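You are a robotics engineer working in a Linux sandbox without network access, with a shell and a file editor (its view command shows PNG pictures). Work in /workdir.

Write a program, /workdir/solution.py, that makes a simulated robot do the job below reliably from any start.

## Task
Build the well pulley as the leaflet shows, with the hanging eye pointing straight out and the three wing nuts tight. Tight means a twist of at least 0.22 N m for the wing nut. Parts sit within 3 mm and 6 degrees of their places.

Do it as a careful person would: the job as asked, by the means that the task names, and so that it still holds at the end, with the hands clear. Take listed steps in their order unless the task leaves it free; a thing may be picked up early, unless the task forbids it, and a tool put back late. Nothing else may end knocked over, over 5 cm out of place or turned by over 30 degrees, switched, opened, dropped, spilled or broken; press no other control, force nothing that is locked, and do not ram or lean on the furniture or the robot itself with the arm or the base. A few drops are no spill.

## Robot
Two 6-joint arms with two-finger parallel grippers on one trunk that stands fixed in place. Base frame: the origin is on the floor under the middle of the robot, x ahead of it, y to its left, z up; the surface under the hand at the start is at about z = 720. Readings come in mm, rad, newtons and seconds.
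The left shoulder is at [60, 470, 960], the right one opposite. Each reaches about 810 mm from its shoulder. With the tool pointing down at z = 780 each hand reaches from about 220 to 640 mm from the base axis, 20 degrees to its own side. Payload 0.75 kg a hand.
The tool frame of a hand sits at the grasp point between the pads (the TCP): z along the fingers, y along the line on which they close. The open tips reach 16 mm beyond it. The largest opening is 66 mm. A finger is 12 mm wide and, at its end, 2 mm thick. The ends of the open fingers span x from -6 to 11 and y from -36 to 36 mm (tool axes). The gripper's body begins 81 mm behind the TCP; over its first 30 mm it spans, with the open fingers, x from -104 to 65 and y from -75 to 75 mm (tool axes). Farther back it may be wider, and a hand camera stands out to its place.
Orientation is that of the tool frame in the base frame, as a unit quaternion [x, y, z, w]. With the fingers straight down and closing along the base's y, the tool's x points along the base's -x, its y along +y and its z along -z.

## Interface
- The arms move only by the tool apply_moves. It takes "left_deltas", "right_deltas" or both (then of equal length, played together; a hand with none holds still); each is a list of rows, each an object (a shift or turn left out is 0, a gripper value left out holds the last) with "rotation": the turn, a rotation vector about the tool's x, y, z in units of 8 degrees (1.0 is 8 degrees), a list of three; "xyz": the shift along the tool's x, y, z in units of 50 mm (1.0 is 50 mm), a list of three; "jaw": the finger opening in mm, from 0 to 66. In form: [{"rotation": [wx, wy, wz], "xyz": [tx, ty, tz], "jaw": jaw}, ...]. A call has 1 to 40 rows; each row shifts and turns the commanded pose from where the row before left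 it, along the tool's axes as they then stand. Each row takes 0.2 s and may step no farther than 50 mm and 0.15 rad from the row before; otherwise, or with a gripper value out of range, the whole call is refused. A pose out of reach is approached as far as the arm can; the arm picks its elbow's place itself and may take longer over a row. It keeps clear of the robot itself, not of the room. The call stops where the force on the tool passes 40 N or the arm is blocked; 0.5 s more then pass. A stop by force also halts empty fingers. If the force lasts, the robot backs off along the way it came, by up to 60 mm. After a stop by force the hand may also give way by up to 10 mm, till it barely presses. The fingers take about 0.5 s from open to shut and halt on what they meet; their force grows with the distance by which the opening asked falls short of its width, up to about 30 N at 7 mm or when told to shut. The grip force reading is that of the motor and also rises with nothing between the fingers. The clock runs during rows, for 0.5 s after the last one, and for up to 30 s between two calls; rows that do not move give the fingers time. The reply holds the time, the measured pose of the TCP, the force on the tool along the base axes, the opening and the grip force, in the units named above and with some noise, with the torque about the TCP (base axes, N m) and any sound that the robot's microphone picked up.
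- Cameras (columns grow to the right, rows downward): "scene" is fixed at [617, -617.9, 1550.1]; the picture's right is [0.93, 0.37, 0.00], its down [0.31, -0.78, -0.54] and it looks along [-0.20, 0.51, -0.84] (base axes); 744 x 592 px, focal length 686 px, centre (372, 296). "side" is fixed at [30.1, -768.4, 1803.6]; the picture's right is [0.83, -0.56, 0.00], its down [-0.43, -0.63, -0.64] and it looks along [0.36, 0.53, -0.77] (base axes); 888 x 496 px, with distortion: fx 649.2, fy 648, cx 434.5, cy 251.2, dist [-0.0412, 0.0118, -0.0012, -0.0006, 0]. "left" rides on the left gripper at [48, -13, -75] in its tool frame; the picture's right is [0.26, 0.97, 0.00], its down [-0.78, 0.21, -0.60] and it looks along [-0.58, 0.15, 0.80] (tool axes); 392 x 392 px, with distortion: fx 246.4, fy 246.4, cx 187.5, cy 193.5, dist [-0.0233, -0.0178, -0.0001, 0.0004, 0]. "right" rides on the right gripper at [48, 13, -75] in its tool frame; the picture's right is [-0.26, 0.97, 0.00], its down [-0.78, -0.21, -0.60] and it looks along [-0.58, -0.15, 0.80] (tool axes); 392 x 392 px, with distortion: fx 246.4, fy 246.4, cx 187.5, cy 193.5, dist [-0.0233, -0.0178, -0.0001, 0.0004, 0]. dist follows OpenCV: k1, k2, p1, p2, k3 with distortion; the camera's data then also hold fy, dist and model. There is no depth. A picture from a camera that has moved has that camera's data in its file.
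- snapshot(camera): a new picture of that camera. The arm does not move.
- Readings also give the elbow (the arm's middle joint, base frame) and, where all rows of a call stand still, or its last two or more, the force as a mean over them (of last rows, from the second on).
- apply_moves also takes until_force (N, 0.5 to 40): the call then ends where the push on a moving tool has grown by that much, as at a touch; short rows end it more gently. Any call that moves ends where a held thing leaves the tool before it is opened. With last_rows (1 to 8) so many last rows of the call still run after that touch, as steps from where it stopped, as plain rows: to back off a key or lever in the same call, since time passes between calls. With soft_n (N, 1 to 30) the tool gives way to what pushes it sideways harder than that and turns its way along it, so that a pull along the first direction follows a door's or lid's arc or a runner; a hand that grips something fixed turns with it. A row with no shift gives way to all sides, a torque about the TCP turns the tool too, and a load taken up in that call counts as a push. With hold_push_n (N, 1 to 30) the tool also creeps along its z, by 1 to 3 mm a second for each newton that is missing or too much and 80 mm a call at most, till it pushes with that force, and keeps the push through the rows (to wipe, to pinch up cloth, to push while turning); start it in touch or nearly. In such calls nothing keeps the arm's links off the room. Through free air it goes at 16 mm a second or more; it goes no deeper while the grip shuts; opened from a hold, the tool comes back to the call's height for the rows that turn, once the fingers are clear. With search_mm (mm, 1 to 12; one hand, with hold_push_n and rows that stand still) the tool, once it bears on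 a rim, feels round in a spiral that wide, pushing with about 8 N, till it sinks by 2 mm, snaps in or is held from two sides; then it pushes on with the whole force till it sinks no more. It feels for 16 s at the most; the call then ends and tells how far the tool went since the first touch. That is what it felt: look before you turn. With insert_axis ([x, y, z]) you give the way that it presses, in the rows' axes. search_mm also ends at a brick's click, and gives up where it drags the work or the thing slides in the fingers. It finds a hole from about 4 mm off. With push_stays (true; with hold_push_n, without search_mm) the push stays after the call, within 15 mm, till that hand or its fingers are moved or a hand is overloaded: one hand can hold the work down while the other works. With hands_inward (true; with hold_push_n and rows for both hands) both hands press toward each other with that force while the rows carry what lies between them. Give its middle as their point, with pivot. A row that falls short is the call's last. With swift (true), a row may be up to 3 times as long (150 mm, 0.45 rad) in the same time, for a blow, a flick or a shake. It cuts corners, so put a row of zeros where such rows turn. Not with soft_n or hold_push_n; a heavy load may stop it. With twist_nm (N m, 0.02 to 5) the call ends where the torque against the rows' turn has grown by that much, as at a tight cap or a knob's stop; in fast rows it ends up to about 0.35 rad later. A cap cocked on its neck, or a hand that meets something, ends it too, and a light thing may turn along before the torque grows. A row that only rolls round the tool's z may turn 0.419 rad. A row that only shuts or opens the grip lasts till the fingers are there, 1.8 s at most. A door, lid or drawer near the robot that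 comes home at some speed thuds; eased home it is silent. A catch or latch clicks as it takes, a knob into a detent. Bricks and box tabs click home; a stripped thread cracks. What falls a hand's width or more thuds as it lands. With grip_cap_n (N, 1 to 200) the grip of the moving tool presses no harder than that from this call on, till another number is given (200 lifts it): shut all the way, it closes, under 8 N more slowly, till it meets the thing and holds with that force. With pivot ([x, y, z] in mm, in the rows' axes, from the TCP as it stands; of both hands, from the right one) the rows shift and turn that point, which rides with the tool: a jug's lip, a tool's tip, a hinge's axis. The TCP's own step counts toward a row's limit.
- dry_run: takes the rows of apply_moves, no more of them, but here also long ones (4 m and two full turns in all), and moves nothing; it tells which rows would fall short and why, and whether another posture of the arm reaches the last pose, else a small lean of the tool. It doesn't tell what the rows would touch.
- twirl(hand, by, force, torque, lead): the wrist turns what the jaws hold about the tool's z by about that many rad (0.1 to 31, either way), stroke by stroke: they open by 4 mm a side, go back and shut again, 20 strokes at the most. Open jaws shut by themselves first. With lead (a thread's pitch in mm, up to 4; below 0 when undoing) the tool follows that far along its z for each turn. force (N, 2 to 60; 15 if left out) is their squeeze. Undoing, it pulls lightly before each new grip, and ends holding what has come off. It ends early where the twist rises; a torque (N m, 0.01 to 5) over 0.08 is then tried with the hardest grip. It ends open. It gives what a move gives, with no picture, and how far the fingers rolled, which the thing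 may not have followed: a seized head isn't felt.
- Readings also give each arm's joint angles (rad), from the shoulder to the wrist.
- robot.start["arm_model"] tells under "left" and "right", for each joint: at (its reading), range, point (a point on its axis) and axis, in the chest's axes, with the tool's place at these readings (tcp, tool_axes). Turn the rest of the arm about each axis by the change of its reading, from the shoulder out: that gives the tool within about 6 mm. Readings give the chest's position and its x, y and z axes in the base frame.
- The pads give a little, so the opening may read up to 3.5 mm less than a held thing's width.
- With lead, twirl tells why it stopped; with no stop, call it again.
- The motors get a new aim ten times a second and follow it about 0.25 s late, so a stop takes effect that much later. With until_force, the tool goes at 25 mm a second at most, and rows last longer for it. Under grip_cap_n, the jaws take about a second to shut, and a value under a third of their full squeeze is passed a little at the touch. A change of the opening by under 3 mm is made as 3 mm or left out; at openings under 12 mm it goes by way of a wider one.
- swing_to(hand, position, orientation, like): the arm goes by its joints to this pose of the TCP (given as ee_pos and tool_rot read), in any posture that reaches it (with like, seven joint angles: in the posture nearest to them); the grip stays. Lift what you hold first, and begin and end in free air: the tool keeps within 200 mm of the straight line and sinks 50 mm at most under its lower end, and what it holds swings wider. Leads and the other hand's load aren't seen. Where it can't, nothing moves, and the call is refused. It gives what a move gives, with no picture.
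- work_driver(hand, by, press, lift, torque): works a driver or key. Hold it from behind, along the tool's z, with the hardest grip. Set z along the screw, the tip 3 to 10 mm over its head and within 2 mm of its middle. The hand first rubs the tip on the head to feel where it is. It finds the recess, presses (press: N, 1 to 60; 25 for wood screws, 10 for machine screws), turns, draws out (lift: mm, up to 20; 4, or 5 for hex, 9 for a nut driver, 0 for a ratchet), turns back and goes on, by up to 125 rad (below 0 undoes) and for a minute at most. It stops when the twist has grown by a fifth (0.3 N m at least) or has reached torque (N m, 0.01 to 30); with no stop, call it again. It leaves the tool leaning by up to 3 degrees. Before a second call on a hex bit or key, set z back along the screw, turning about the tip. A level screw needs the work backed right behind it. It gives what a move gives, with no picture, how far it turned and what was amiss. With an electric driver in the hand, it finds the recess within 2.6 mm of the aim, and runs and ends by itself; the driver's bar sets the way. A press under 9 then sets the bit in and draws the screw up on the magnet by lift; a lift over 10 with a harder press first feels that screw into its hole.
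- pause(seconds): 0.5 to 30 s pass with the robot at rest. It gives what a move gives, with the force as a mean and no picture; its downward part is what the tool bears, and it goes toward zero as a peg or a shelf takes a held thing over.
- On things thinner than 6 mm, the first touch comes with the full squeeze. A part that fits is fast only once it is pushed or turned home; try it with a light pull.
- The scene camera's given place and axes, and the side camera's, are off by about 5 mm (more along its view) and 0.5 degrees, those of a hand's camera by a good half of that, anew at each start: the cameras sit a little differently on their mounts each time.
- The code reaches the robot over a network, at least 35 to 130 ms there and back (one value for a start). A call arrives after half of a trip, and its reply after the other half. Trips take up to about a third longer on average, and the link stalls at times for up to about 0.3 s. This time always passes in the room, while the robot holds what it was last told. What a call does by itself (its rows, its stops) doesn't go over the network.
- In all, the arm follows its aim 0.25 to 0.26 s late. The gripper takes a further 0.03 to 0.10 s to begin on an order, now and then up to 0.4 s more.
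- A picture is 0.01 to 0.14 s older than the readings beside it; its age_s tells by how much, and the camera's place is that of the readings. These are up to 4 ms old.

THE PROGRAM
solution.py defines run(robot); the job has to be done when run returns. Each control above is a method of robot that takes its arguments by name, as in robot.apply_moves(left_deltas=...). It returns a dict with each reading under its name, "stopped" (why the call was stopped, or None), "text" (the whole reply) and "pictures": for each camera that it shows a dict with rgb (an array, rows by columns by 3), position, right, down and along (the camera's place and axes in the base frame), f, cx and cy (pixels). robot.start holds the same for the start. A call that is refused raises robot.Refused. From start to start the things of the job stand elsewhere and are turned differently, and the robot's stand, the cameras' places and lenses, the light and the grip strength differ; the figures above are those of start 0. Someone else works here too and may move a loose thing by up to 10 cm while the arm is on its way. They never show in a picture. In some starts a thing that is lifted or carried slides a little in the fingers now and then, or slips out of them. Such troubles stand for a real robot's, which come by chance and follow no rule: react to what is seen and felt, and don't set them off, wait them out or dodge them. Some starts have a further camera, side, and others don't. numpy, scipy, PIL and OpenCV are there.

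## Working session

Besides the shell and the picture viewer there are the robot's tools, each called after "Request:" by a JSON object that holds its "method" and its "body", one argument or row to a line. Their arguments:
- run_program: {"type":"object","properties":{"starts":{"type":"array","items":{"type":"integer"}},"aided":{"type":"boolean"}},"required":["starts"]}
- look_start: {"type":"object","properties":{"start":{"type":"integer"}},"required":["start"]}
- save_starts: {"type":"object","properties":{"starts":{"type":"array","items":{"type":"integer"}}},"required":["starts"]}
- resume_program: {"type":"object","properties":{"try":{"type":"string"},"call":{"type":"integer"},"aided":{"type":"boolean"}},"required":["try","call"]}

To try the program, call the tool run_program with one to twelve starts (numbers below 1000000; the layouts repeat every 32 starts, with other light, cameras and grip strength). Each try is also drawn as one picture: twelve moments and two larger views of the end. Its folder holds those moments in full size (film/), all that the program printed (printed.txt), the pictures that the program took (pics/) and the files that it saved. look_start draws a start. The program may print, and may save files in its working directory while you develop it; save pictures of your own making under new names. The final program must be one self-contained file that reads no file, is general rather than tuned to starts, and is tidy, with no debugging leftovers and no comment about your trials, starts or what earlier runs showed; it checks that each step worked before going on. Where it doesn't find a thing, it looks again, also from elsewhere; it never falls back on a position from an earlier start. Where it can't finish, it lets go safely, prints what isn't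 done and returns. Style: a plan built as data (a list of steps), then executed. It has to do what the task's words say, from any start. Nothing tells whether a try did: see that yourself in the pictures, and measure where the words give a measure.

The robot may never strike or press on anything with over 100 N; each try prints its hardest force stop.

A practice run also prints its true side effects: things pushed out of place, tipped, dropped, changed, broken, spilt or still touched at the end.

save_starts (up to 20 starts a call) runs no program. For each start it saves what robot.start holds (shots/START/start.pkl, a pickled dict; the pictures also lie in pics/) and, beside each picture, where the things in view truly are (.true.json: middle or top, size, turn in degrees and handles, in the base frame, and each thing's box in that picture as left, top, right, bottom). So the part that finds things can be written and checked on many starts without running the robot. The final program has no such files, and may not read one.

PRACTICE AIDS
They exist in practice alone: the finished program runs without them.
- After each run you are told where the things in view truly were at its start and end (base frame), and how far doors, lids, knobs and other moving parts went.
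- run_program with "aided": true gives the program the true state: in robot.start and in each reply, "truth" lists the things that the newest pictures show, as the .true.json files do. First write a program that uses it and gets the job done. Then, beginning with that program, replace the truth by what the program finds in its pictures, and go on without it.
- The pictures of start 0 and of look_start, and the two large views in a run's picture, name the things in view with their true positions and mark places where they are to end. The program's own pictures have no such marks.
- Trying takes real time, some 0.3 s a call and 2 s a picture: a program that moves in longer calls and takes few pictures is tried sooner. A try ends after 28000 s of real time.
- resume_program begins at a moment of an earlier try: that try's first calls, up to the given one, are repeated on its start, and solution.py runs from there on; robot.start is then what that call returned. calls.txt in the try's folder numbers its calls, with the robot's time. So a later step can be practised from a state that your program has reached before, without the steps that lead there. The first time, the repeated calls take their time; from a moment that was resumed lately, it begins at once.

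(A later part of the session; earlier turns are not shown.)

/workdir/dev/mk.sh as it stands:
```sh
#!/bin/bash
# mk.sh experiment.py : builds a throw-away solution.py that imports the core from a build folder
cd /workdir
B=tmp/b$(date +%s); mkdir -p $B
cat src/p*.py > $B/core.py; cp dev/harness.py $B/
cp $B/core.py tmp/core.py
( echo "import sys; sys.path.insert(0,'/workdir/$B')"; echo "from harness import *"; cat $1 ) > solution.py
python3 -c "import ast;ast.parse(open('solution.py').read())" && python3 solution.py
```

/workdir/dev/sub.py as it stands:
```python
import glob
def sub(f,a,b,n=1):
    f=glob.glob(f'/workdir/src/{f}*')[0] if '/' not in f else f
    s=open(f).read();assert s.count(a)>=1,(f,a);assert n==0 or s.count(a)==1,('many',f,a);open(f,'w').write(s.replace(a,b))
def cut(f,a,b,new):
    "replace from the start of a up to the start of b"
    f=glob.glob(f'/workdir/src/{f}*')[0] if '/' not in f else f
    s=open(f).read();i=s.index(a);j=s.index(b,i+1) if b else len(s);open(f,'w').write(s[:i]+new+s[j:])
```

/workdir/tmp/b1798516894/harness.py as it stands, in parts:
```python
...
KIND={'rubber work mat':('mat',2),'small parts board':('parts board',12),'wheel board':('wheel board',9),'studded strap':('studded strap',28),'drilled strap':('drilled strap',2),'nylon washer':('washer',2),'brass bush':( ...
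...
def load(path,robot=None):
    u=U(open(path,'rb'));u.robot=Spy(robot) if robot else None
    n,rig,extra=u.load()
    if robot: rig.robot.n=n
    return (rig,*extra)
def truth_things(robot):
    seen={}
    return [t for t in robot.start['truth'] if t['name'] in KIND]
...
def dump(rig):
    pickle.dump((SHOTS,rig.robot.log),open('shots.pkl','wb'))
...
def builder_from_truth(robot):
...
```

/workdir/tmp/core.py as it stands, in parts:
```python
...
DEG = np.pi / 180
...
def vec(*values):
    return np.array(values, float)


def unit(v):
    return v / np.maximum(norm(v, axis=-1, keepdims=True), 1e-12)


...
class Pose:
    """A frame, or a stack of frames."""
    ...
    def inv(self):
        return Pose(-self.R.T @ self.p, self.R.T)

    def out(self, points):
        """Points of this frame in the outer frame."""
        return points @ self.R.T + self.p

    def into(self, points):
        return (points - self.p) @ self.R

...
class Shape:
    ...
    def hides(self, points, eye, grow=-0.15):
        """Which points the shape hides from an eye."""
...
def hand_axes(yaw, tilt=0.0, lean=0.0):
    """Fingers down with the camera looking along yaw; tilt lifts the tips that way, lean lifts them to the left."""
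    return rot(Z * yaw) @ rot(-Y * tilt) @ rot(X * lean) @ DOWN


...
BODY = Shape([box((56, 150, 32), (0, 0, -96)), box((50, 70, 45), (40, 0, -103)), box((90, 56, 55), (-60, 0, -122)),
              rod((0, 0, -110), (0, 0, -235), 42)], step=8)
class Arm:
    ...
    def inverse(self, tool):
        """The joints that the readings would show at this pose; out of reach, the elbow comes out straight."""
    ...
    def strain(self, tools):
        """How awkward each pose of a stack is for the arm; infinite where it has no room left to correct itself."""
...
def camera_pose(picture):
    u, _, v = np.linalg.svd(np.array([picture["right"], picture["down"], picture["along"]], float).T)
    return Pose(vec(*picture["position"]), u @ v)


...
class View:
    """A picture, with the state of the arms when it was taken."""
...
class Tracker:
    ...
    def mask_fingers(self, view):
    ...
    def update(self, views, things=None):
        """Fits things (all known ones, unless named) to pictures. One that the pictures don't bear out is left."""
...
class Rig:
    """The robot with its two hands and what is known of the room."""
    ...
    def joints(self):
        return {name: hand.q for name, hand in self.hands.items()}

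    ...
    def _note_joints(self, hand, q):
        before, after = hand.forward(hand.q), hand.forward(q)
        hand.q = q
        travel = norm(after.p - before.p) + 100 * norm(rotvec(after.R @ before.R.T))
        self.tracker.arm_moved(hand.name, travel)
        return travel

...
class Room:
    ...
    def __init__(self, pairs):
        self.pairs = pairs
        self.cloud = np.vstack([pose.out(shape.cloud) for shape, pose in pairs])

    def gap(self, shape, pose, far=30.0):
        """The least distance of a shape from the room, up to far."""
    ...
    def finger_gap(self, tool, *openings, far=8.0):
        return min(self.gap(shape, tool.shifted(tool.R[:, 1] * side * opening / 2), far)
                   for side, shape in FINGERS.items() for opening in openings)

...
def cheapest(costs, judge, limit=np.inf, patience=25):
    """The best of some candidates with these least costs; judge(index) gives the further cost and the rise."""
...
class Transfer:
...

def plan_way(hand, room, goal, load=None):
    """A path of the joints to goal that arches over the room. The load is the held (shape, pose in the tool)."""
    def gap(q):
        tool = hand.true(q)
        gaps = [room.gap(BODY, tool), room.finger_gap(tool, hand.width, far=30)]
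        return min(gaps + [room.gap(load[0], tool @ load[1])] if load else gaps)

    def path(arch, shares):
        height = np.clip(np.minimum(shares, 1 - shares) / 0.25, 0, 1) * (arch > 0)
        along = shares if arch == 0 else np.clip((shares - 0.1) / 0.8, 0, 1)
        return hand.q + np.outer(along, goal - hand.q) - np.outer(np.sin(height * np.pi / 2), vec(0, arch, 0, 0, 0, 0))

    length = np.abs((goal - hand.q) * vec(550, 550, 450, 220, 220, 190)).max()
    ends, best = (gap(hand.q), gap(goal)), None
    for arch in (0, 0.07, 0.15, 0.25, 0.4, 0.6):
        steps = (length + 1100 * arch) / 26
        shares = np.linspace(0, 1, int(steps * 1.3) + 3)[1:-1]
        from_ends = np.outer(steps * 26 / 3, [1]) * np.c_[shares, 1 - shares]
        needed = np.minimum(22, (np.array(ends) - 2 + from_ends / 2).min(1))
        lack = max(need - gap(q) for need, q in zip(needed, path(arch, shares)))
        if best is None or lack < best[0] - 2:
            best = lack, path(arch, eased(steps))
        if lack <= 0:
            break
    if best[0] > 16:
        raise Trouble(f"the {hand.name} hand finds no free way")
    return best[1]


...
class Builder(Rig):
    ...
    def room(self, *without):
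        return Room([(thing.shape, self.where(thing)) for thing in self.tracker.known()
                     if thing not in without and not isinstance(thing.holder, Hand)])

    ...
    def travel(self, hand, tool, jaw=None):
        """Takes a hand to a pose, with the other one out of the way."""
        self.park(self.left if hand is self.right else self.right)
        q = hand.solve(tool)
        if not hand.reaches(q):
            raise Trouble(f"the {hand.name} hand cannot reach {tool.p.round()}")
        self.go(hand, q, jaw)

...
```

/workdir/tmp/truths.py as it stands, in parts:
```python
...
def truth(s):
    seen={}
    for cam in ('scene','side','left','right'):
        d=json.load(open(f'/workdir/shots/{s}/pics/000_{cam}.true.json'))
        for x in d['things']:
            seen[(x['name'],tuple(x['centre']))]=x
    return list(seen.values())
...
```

View /workdir/tmp/a.png

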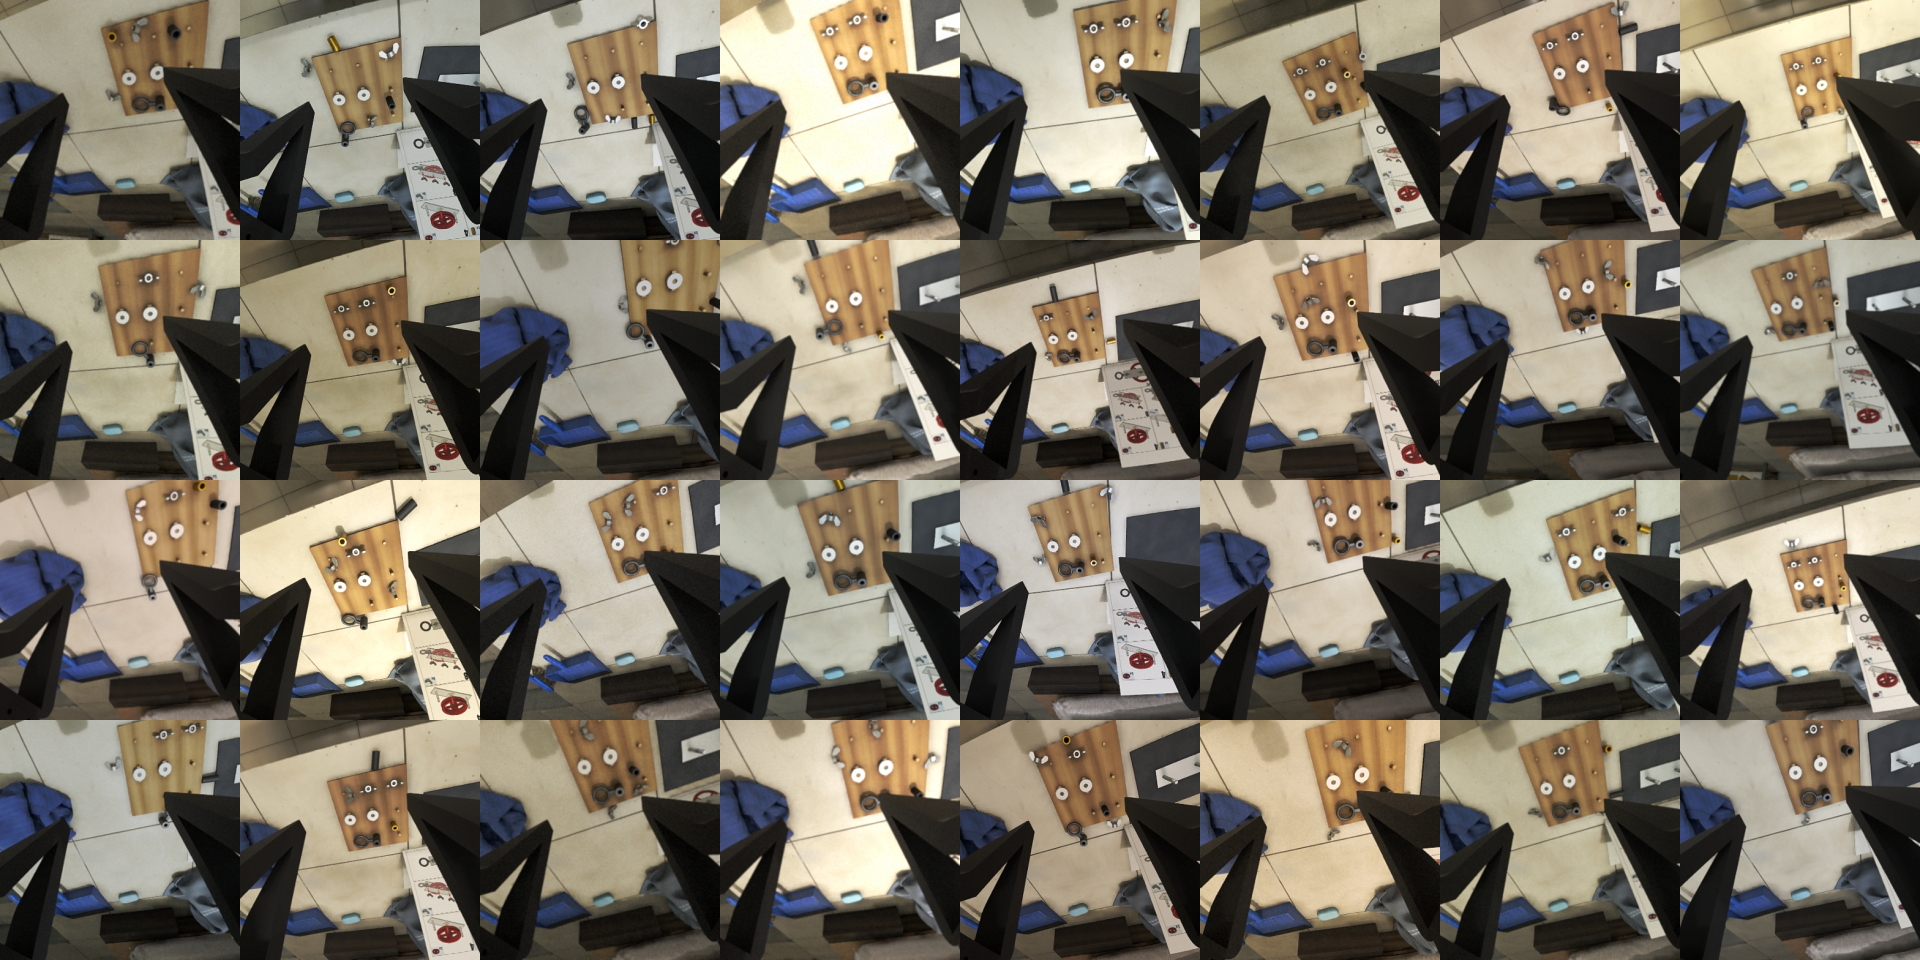

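View /workdir/tmp/b.png

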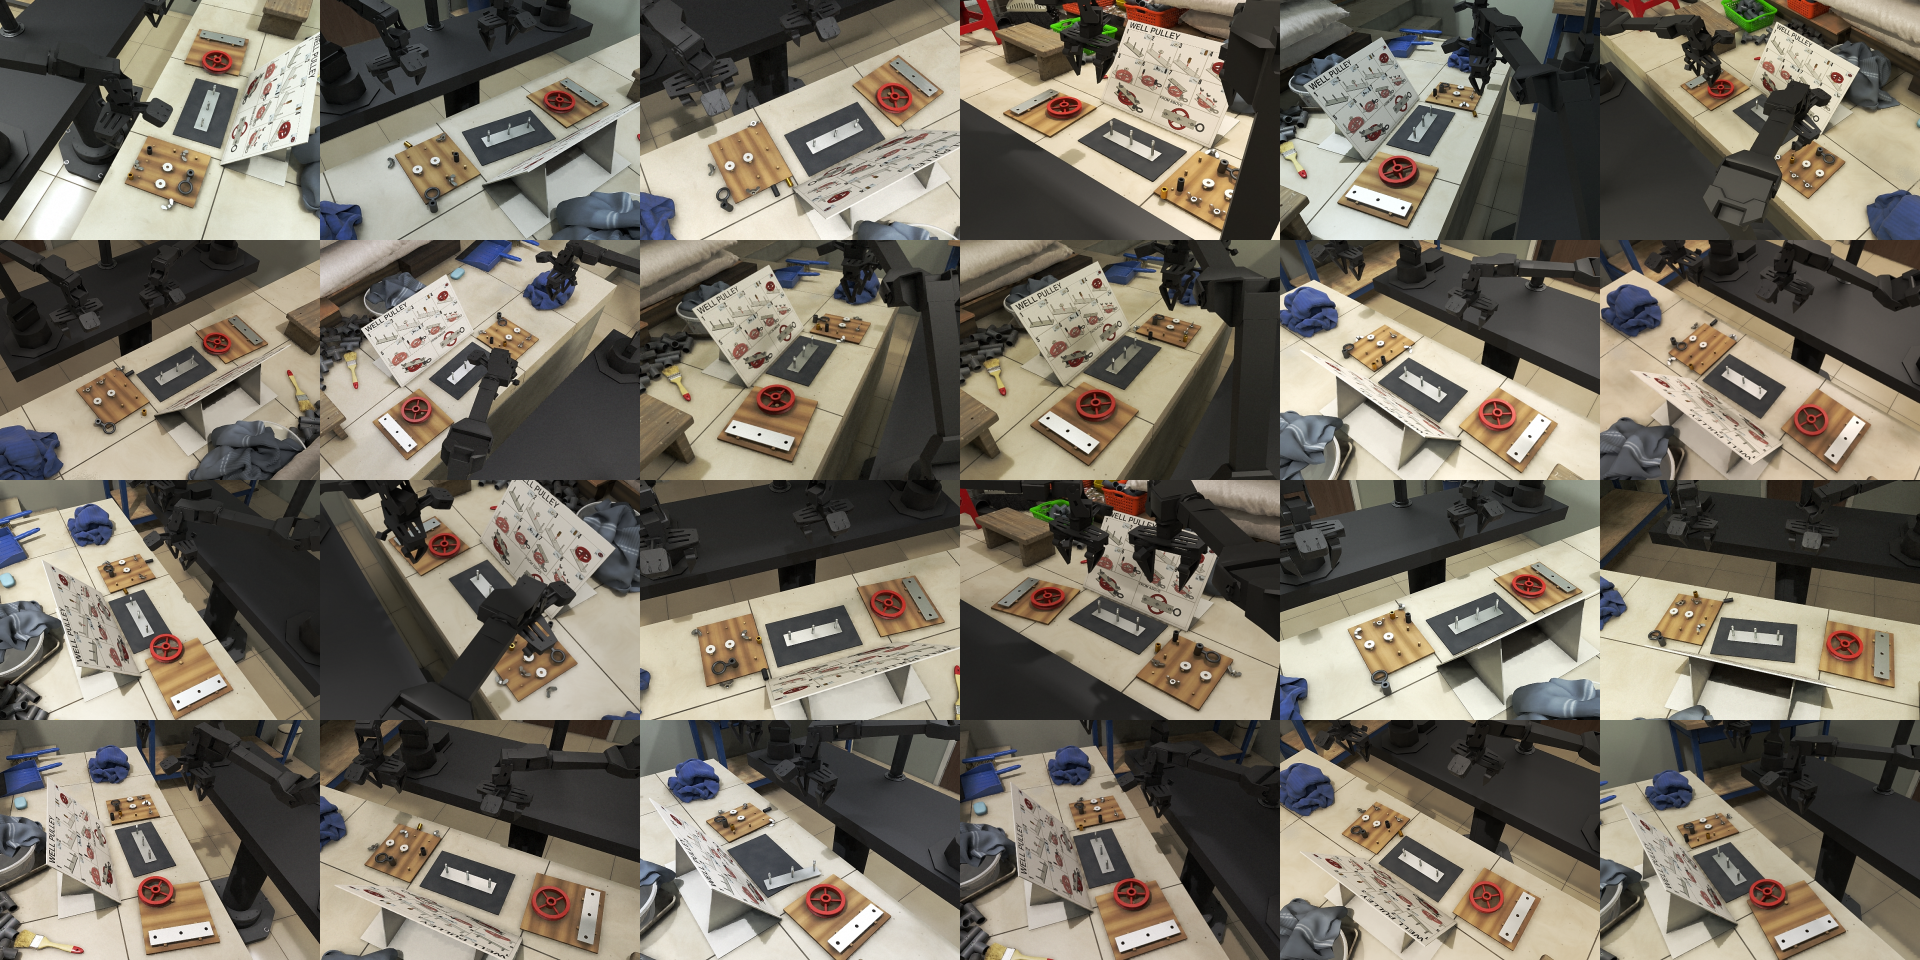

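```bash
cd /workdir; python3 - <<'E'
import sys;sys.path[:0]=['tmp','dev']
from harness import *
from truths import truth
for s in range(0,32,3):
    T=truth(s);print(s,[(t['centre'],t['size'],t['yaw']) for t in T if 'shirt' in t['name']],[t['centre'] for t in T if 'parts board' in t['name']],[t['centre'][:2] for t in T if 'wheel board' in t['name']])
P=[];
for s in range(32):
    st=pickle.load(open(f'shots/{s}/start.pkl','rb'));P.append(st['left_ee_pos']+st['right_ee_pos'])
print(np.min(P,0),np.max(P,0))
rig=Rig(type('R',(),{'start':st})(),[])
for j in (0,30,66):
    v=View('right',st['pictures']['right'],rig.joints(),dict(left=j,right=j));v.colour[...,0]=2;rig.tracker.mask_fingers(v);print(j,v.free.mean())
    print('\n'.join(''.join('.#'[1-x] for x in r) for r in v.free[14::28,5::10]))
E
```

```text
Traceback (most recent call last):
  File "<stdin>", line 5, in <module>
KeyError: 'size'
```

```bash
cd /workdir; python3 - <<'E'
import sys;sys.path[:0]=['tmp','dev']
from harness import *
from truths import truth
print([t for t in truth(1) if 'shirt' in t['name']])
for s in range(1,32,3):
    T=truth(s);print(s,[(t['centre'],t['yaw']) for t in T if 'shirt' in t['name']],[t['centre'] for t in T if 'parts board' in t['name']],[t['centre'][:2] for t in T if 'wheel board' in t['name']])
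P=[];
for s in range(32):
    st=pickle.load(open(f'shots/{s}/start.pkl','rb'));P.append(st['left_ee_pos']+st['right_ee_pos'])
print(np.min(P,0),np.max(P,0))
rig=Rig(type('R',(),{'start':st})(),[])
o=[]
for j in (0,30,66):
    v=View('right',st['pictures']['right'],rig.joints(),dict(left=j,right=j));v.colour[...,0]=2;rig.tracker.mask_fingers(v);print(j,v.free.mean())
    o.append([''.join('.#'[1-x] for x in r) for r in v.free[154::28,7::14]])
for r in zip(*o): print('   '.join(r))
E
```

```text
[]
1 [] [[415.0, -340.0, 732.0]] [[422.0, 211.0]]Traceback (most recent call last):
  File "<stdin>", line 6, in <module>
KeyError: 'yaw'
```

```bash
cd /workdir; python3 - <<'E'
import sys;sys.path[:0]=['tmp','dev']
from harness import *
from truths import truth
print([t for t in truth(4) if 'shirt' in t['name']][:1])
for s in range(4,32,3):
    T=truth(s);print(s,[(t['centre']) for t in T if 'shirt' in t['name']],[t['centre'] for t in T if 'parts board' in t['name']],[t['centre'][:2] for t in T if 'wheel board' in t['name']])
P=[];
for s in range(32):
    st=pickle.load(open(f'shots/{s}/start.pkl','rb'));P.append(st['left_ee_pos']+st['right_ee_pos'])
print(np.min(P,0),np.max(P,0))
rig=Rig(type('R',(),{'start':st})(),[])
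o=[]
for j in (0,30,66):
    v=View('right',st['pictures']['right'],rig.joints(),dict(left=j,right=j));v.colour[...,0]=2;rig.tracker.mask_fingers(v);print(j,v.free.mean())
    o.append([''.join('.#'[1-x] for x in r) for r in v.free[154::28,7::14]])
for r in zip(*o): print('   '.join(r))
E
```

```text
[{'name': 'blue t-shirt', 'centre': [564.0, -656.0, 765.0], 'corners': [[644.0, -561.0, 725.0], [518.0, -538.0, 730.0], [476.0, -741.0, 788.0], [659.0, -759.0, 735.0]], 'top_z': 861.0, 'own_corners': [[663.0, -700.0, 722.0], [630.0, -681.0, 721.0], [660.0, -616.0, 750.0], [661.0, -631.0, 724.0]], 'lies_open': 0.12, 'neck': [505.0, -634.0, 798.0], 'box': [-28, 103, 110, 239]}]
4 [[564.0, -656.0, 765.0]] [[515.0, -290.0, 732.0]] [[531.0, 258.0]]
7 [[563.0, -706.0, 765.0]] [[515.0, -340.0, 732.0]] [[501.0, 222.0]]
10 [[464.0, -706.0, 765.0]] [[408.0, -340.0, 732.0]] [[424.0, 234.0]]
13 [[513.0, -656.0, 765.0]] [[465.0, -290.0, 732.0]] []
16 [[464.0, -706.0, 765.0]] [[408.0, -339.0, 732.0]] [[432.0, 210.0]]
19 [[463.0, -706.0, 765.0]] [[415.0, -340.0, 732.0]] [[414.0, 225.0]]
22 [[514.0, -656.0, 765.0]] [[464.0, -289.0, 732.0]] [[478.0, 273.0]]
25 [] [[515.0, -240.0, 732.0]] [[514.0, 336.0]]
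28 [[514.0, -606.0, 765.0]] [[465.0, -240.0, 732.0]] [[465.0, 329.0]]
31 [[463.0, -706.0, 765.0]] [[415.0, -343.0, 732.0]] [[422.0, 207.0]]
[ 284.8  -50.1  935.2  296.2 -474.3  960. ] [ 354.3  103.8 1056.1  450.3 -149.1 1066.4]
0 0.4528777072053311
30 0.5633004477301125
66 0.7157109017076219
...........####.............   .........##.....######......   ...................#########
.........###################   .......####.....############   ....####............########
.......#####################   ....#######......###########   .#######.............#######
############################   ###########......###########   ########..............######
############################   ###########.......##########   #######................#####
############################   ###########.......##########   #######.................####
############################   ###########........#########   #######.................####
############################   ###########........#########   #######..................###
############################   ###########........#########   ######....................##
```

```bash
cd /workdir; python3 - <<'E'
import sys;sys.path[:0]=['dev']
from sub import *
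sub('p5',"self.cloud = np.vstack([pose.out(shape.cloud) for shape, pose in pairs])","self.cloud = np.vstack([Z * 0] + [pose.out(shape.cloud) for shape, pose in pairs])")
sub('p5','def plan_way(','''LOOKS = np.array([hand_axes(yaw * DEG, tilt * DEG) for yaw in range(0, 360, 20) for tilt in (-30, -15, 0, 15)])


def plan_look(hands, room, point, distance, sights):
    """A hand and a pose from which it sees a point, as far as can be from some earlier lines of sight."""
    def option(hand):
        sight = LOOKS @ hand.mount.R @ unit(vec(0, -0.2, 1))
        tools = Pose(point - sight * distance - LOOKS @ hand.mount.p, LOOKS)
        alike = sum(np.exp(-((sight - earlier) ** 2).sum(1) / 0.25) for earlier in sights)
        effort = np.abs((hand.inverse(tools) - hand.q) * vec(1, 1, 1, 0.3, 0.3, 0.15)).max(1)

        def judge(index):
            eye, tool = point - sight[index] * distance, tools[index]
            blocked = sum(shape.hides(pose.into(point[None]), pose.into(eye), 4)[0] for shape, pose in room.pairs)
            cramped = room.gap(BODY, tool) < 20 or room.finger_gap(tool, 66, far=20) < 15
            return np.inf if cramped else 3.0 * blocked, 0

        reach = cheapest(hand.strain(tools) + 3 * alike + 0.5 * effort, judge, patience=60)
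        return (reach.cost, hand, tools[reach.index], sight[reach.index]) if reach else (np.inf, None, None, None)

    return min(map(option, hands), key=lambda found: found[0])[1:]


def plan_way(''')
E
cat > exp/e10.py <<'E'
RASTER=[(300,430,20),(440,440,-15),(440,290,30),(300,270,-20),(310,110,10),(440,120,-30)]
def run(robot):
    rig=builder_from_truth(robot);R=rig.right;L=rig.left;robot=rig.robot;raw=[]
    def snap(h,tag):
        pic=robot.snapshot(camera=h.name)['pictures'][h.name]
        rig._note_joints(h,h.inverse(camera_pose(pic)@h.mount.inv()))
        raw.append((tag,h.name,pic,{k:v.copy() for k,v in rig.joints().items()},{n:e.width for n,e in rig.hands.items()}))
        v=View(h.name,*raw[-1][2:]);rig.tracker.mask_fingers(v);rig.tracker.update([v])
    try:
        for h,s in ((L,1),(R,-1)):
            for x,y,yaw in RASTER:
                rig.travel(h,Pose(vec(x,s*y,930),hand_axes(s*yaw*DEG,-5*DEG)),66);snap(h,'survey')
            rig.travel(h,Pose(vec(390,s*150,930),hand_axes(-s*25*DEG,22*DEG)),66);snap(h,'survey')
        for t in truth_things(robot):
            k=KIND[t['name']][0]
            if k=='nut' or (k in('bush','sleeve','eye') and t['tilt']>6):
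                sights=[]
                for i in range(3):
                    h,tool,sight=plan_look([R],rig.room(),vec(*t['centre']),155,sights);sights.append(sight)
                    rig.travel(h,tool);snap(h,(k,tuple(t['centre'])))
    finally:
        pickle.dump(({k:v for k,v in robot.start.items()},raw,[a.errors for a in rig.hands.values()]),open('raw.pkl','wb'))
E
dev/mk.sh exp/e10.py
```

```text
(no output)
```

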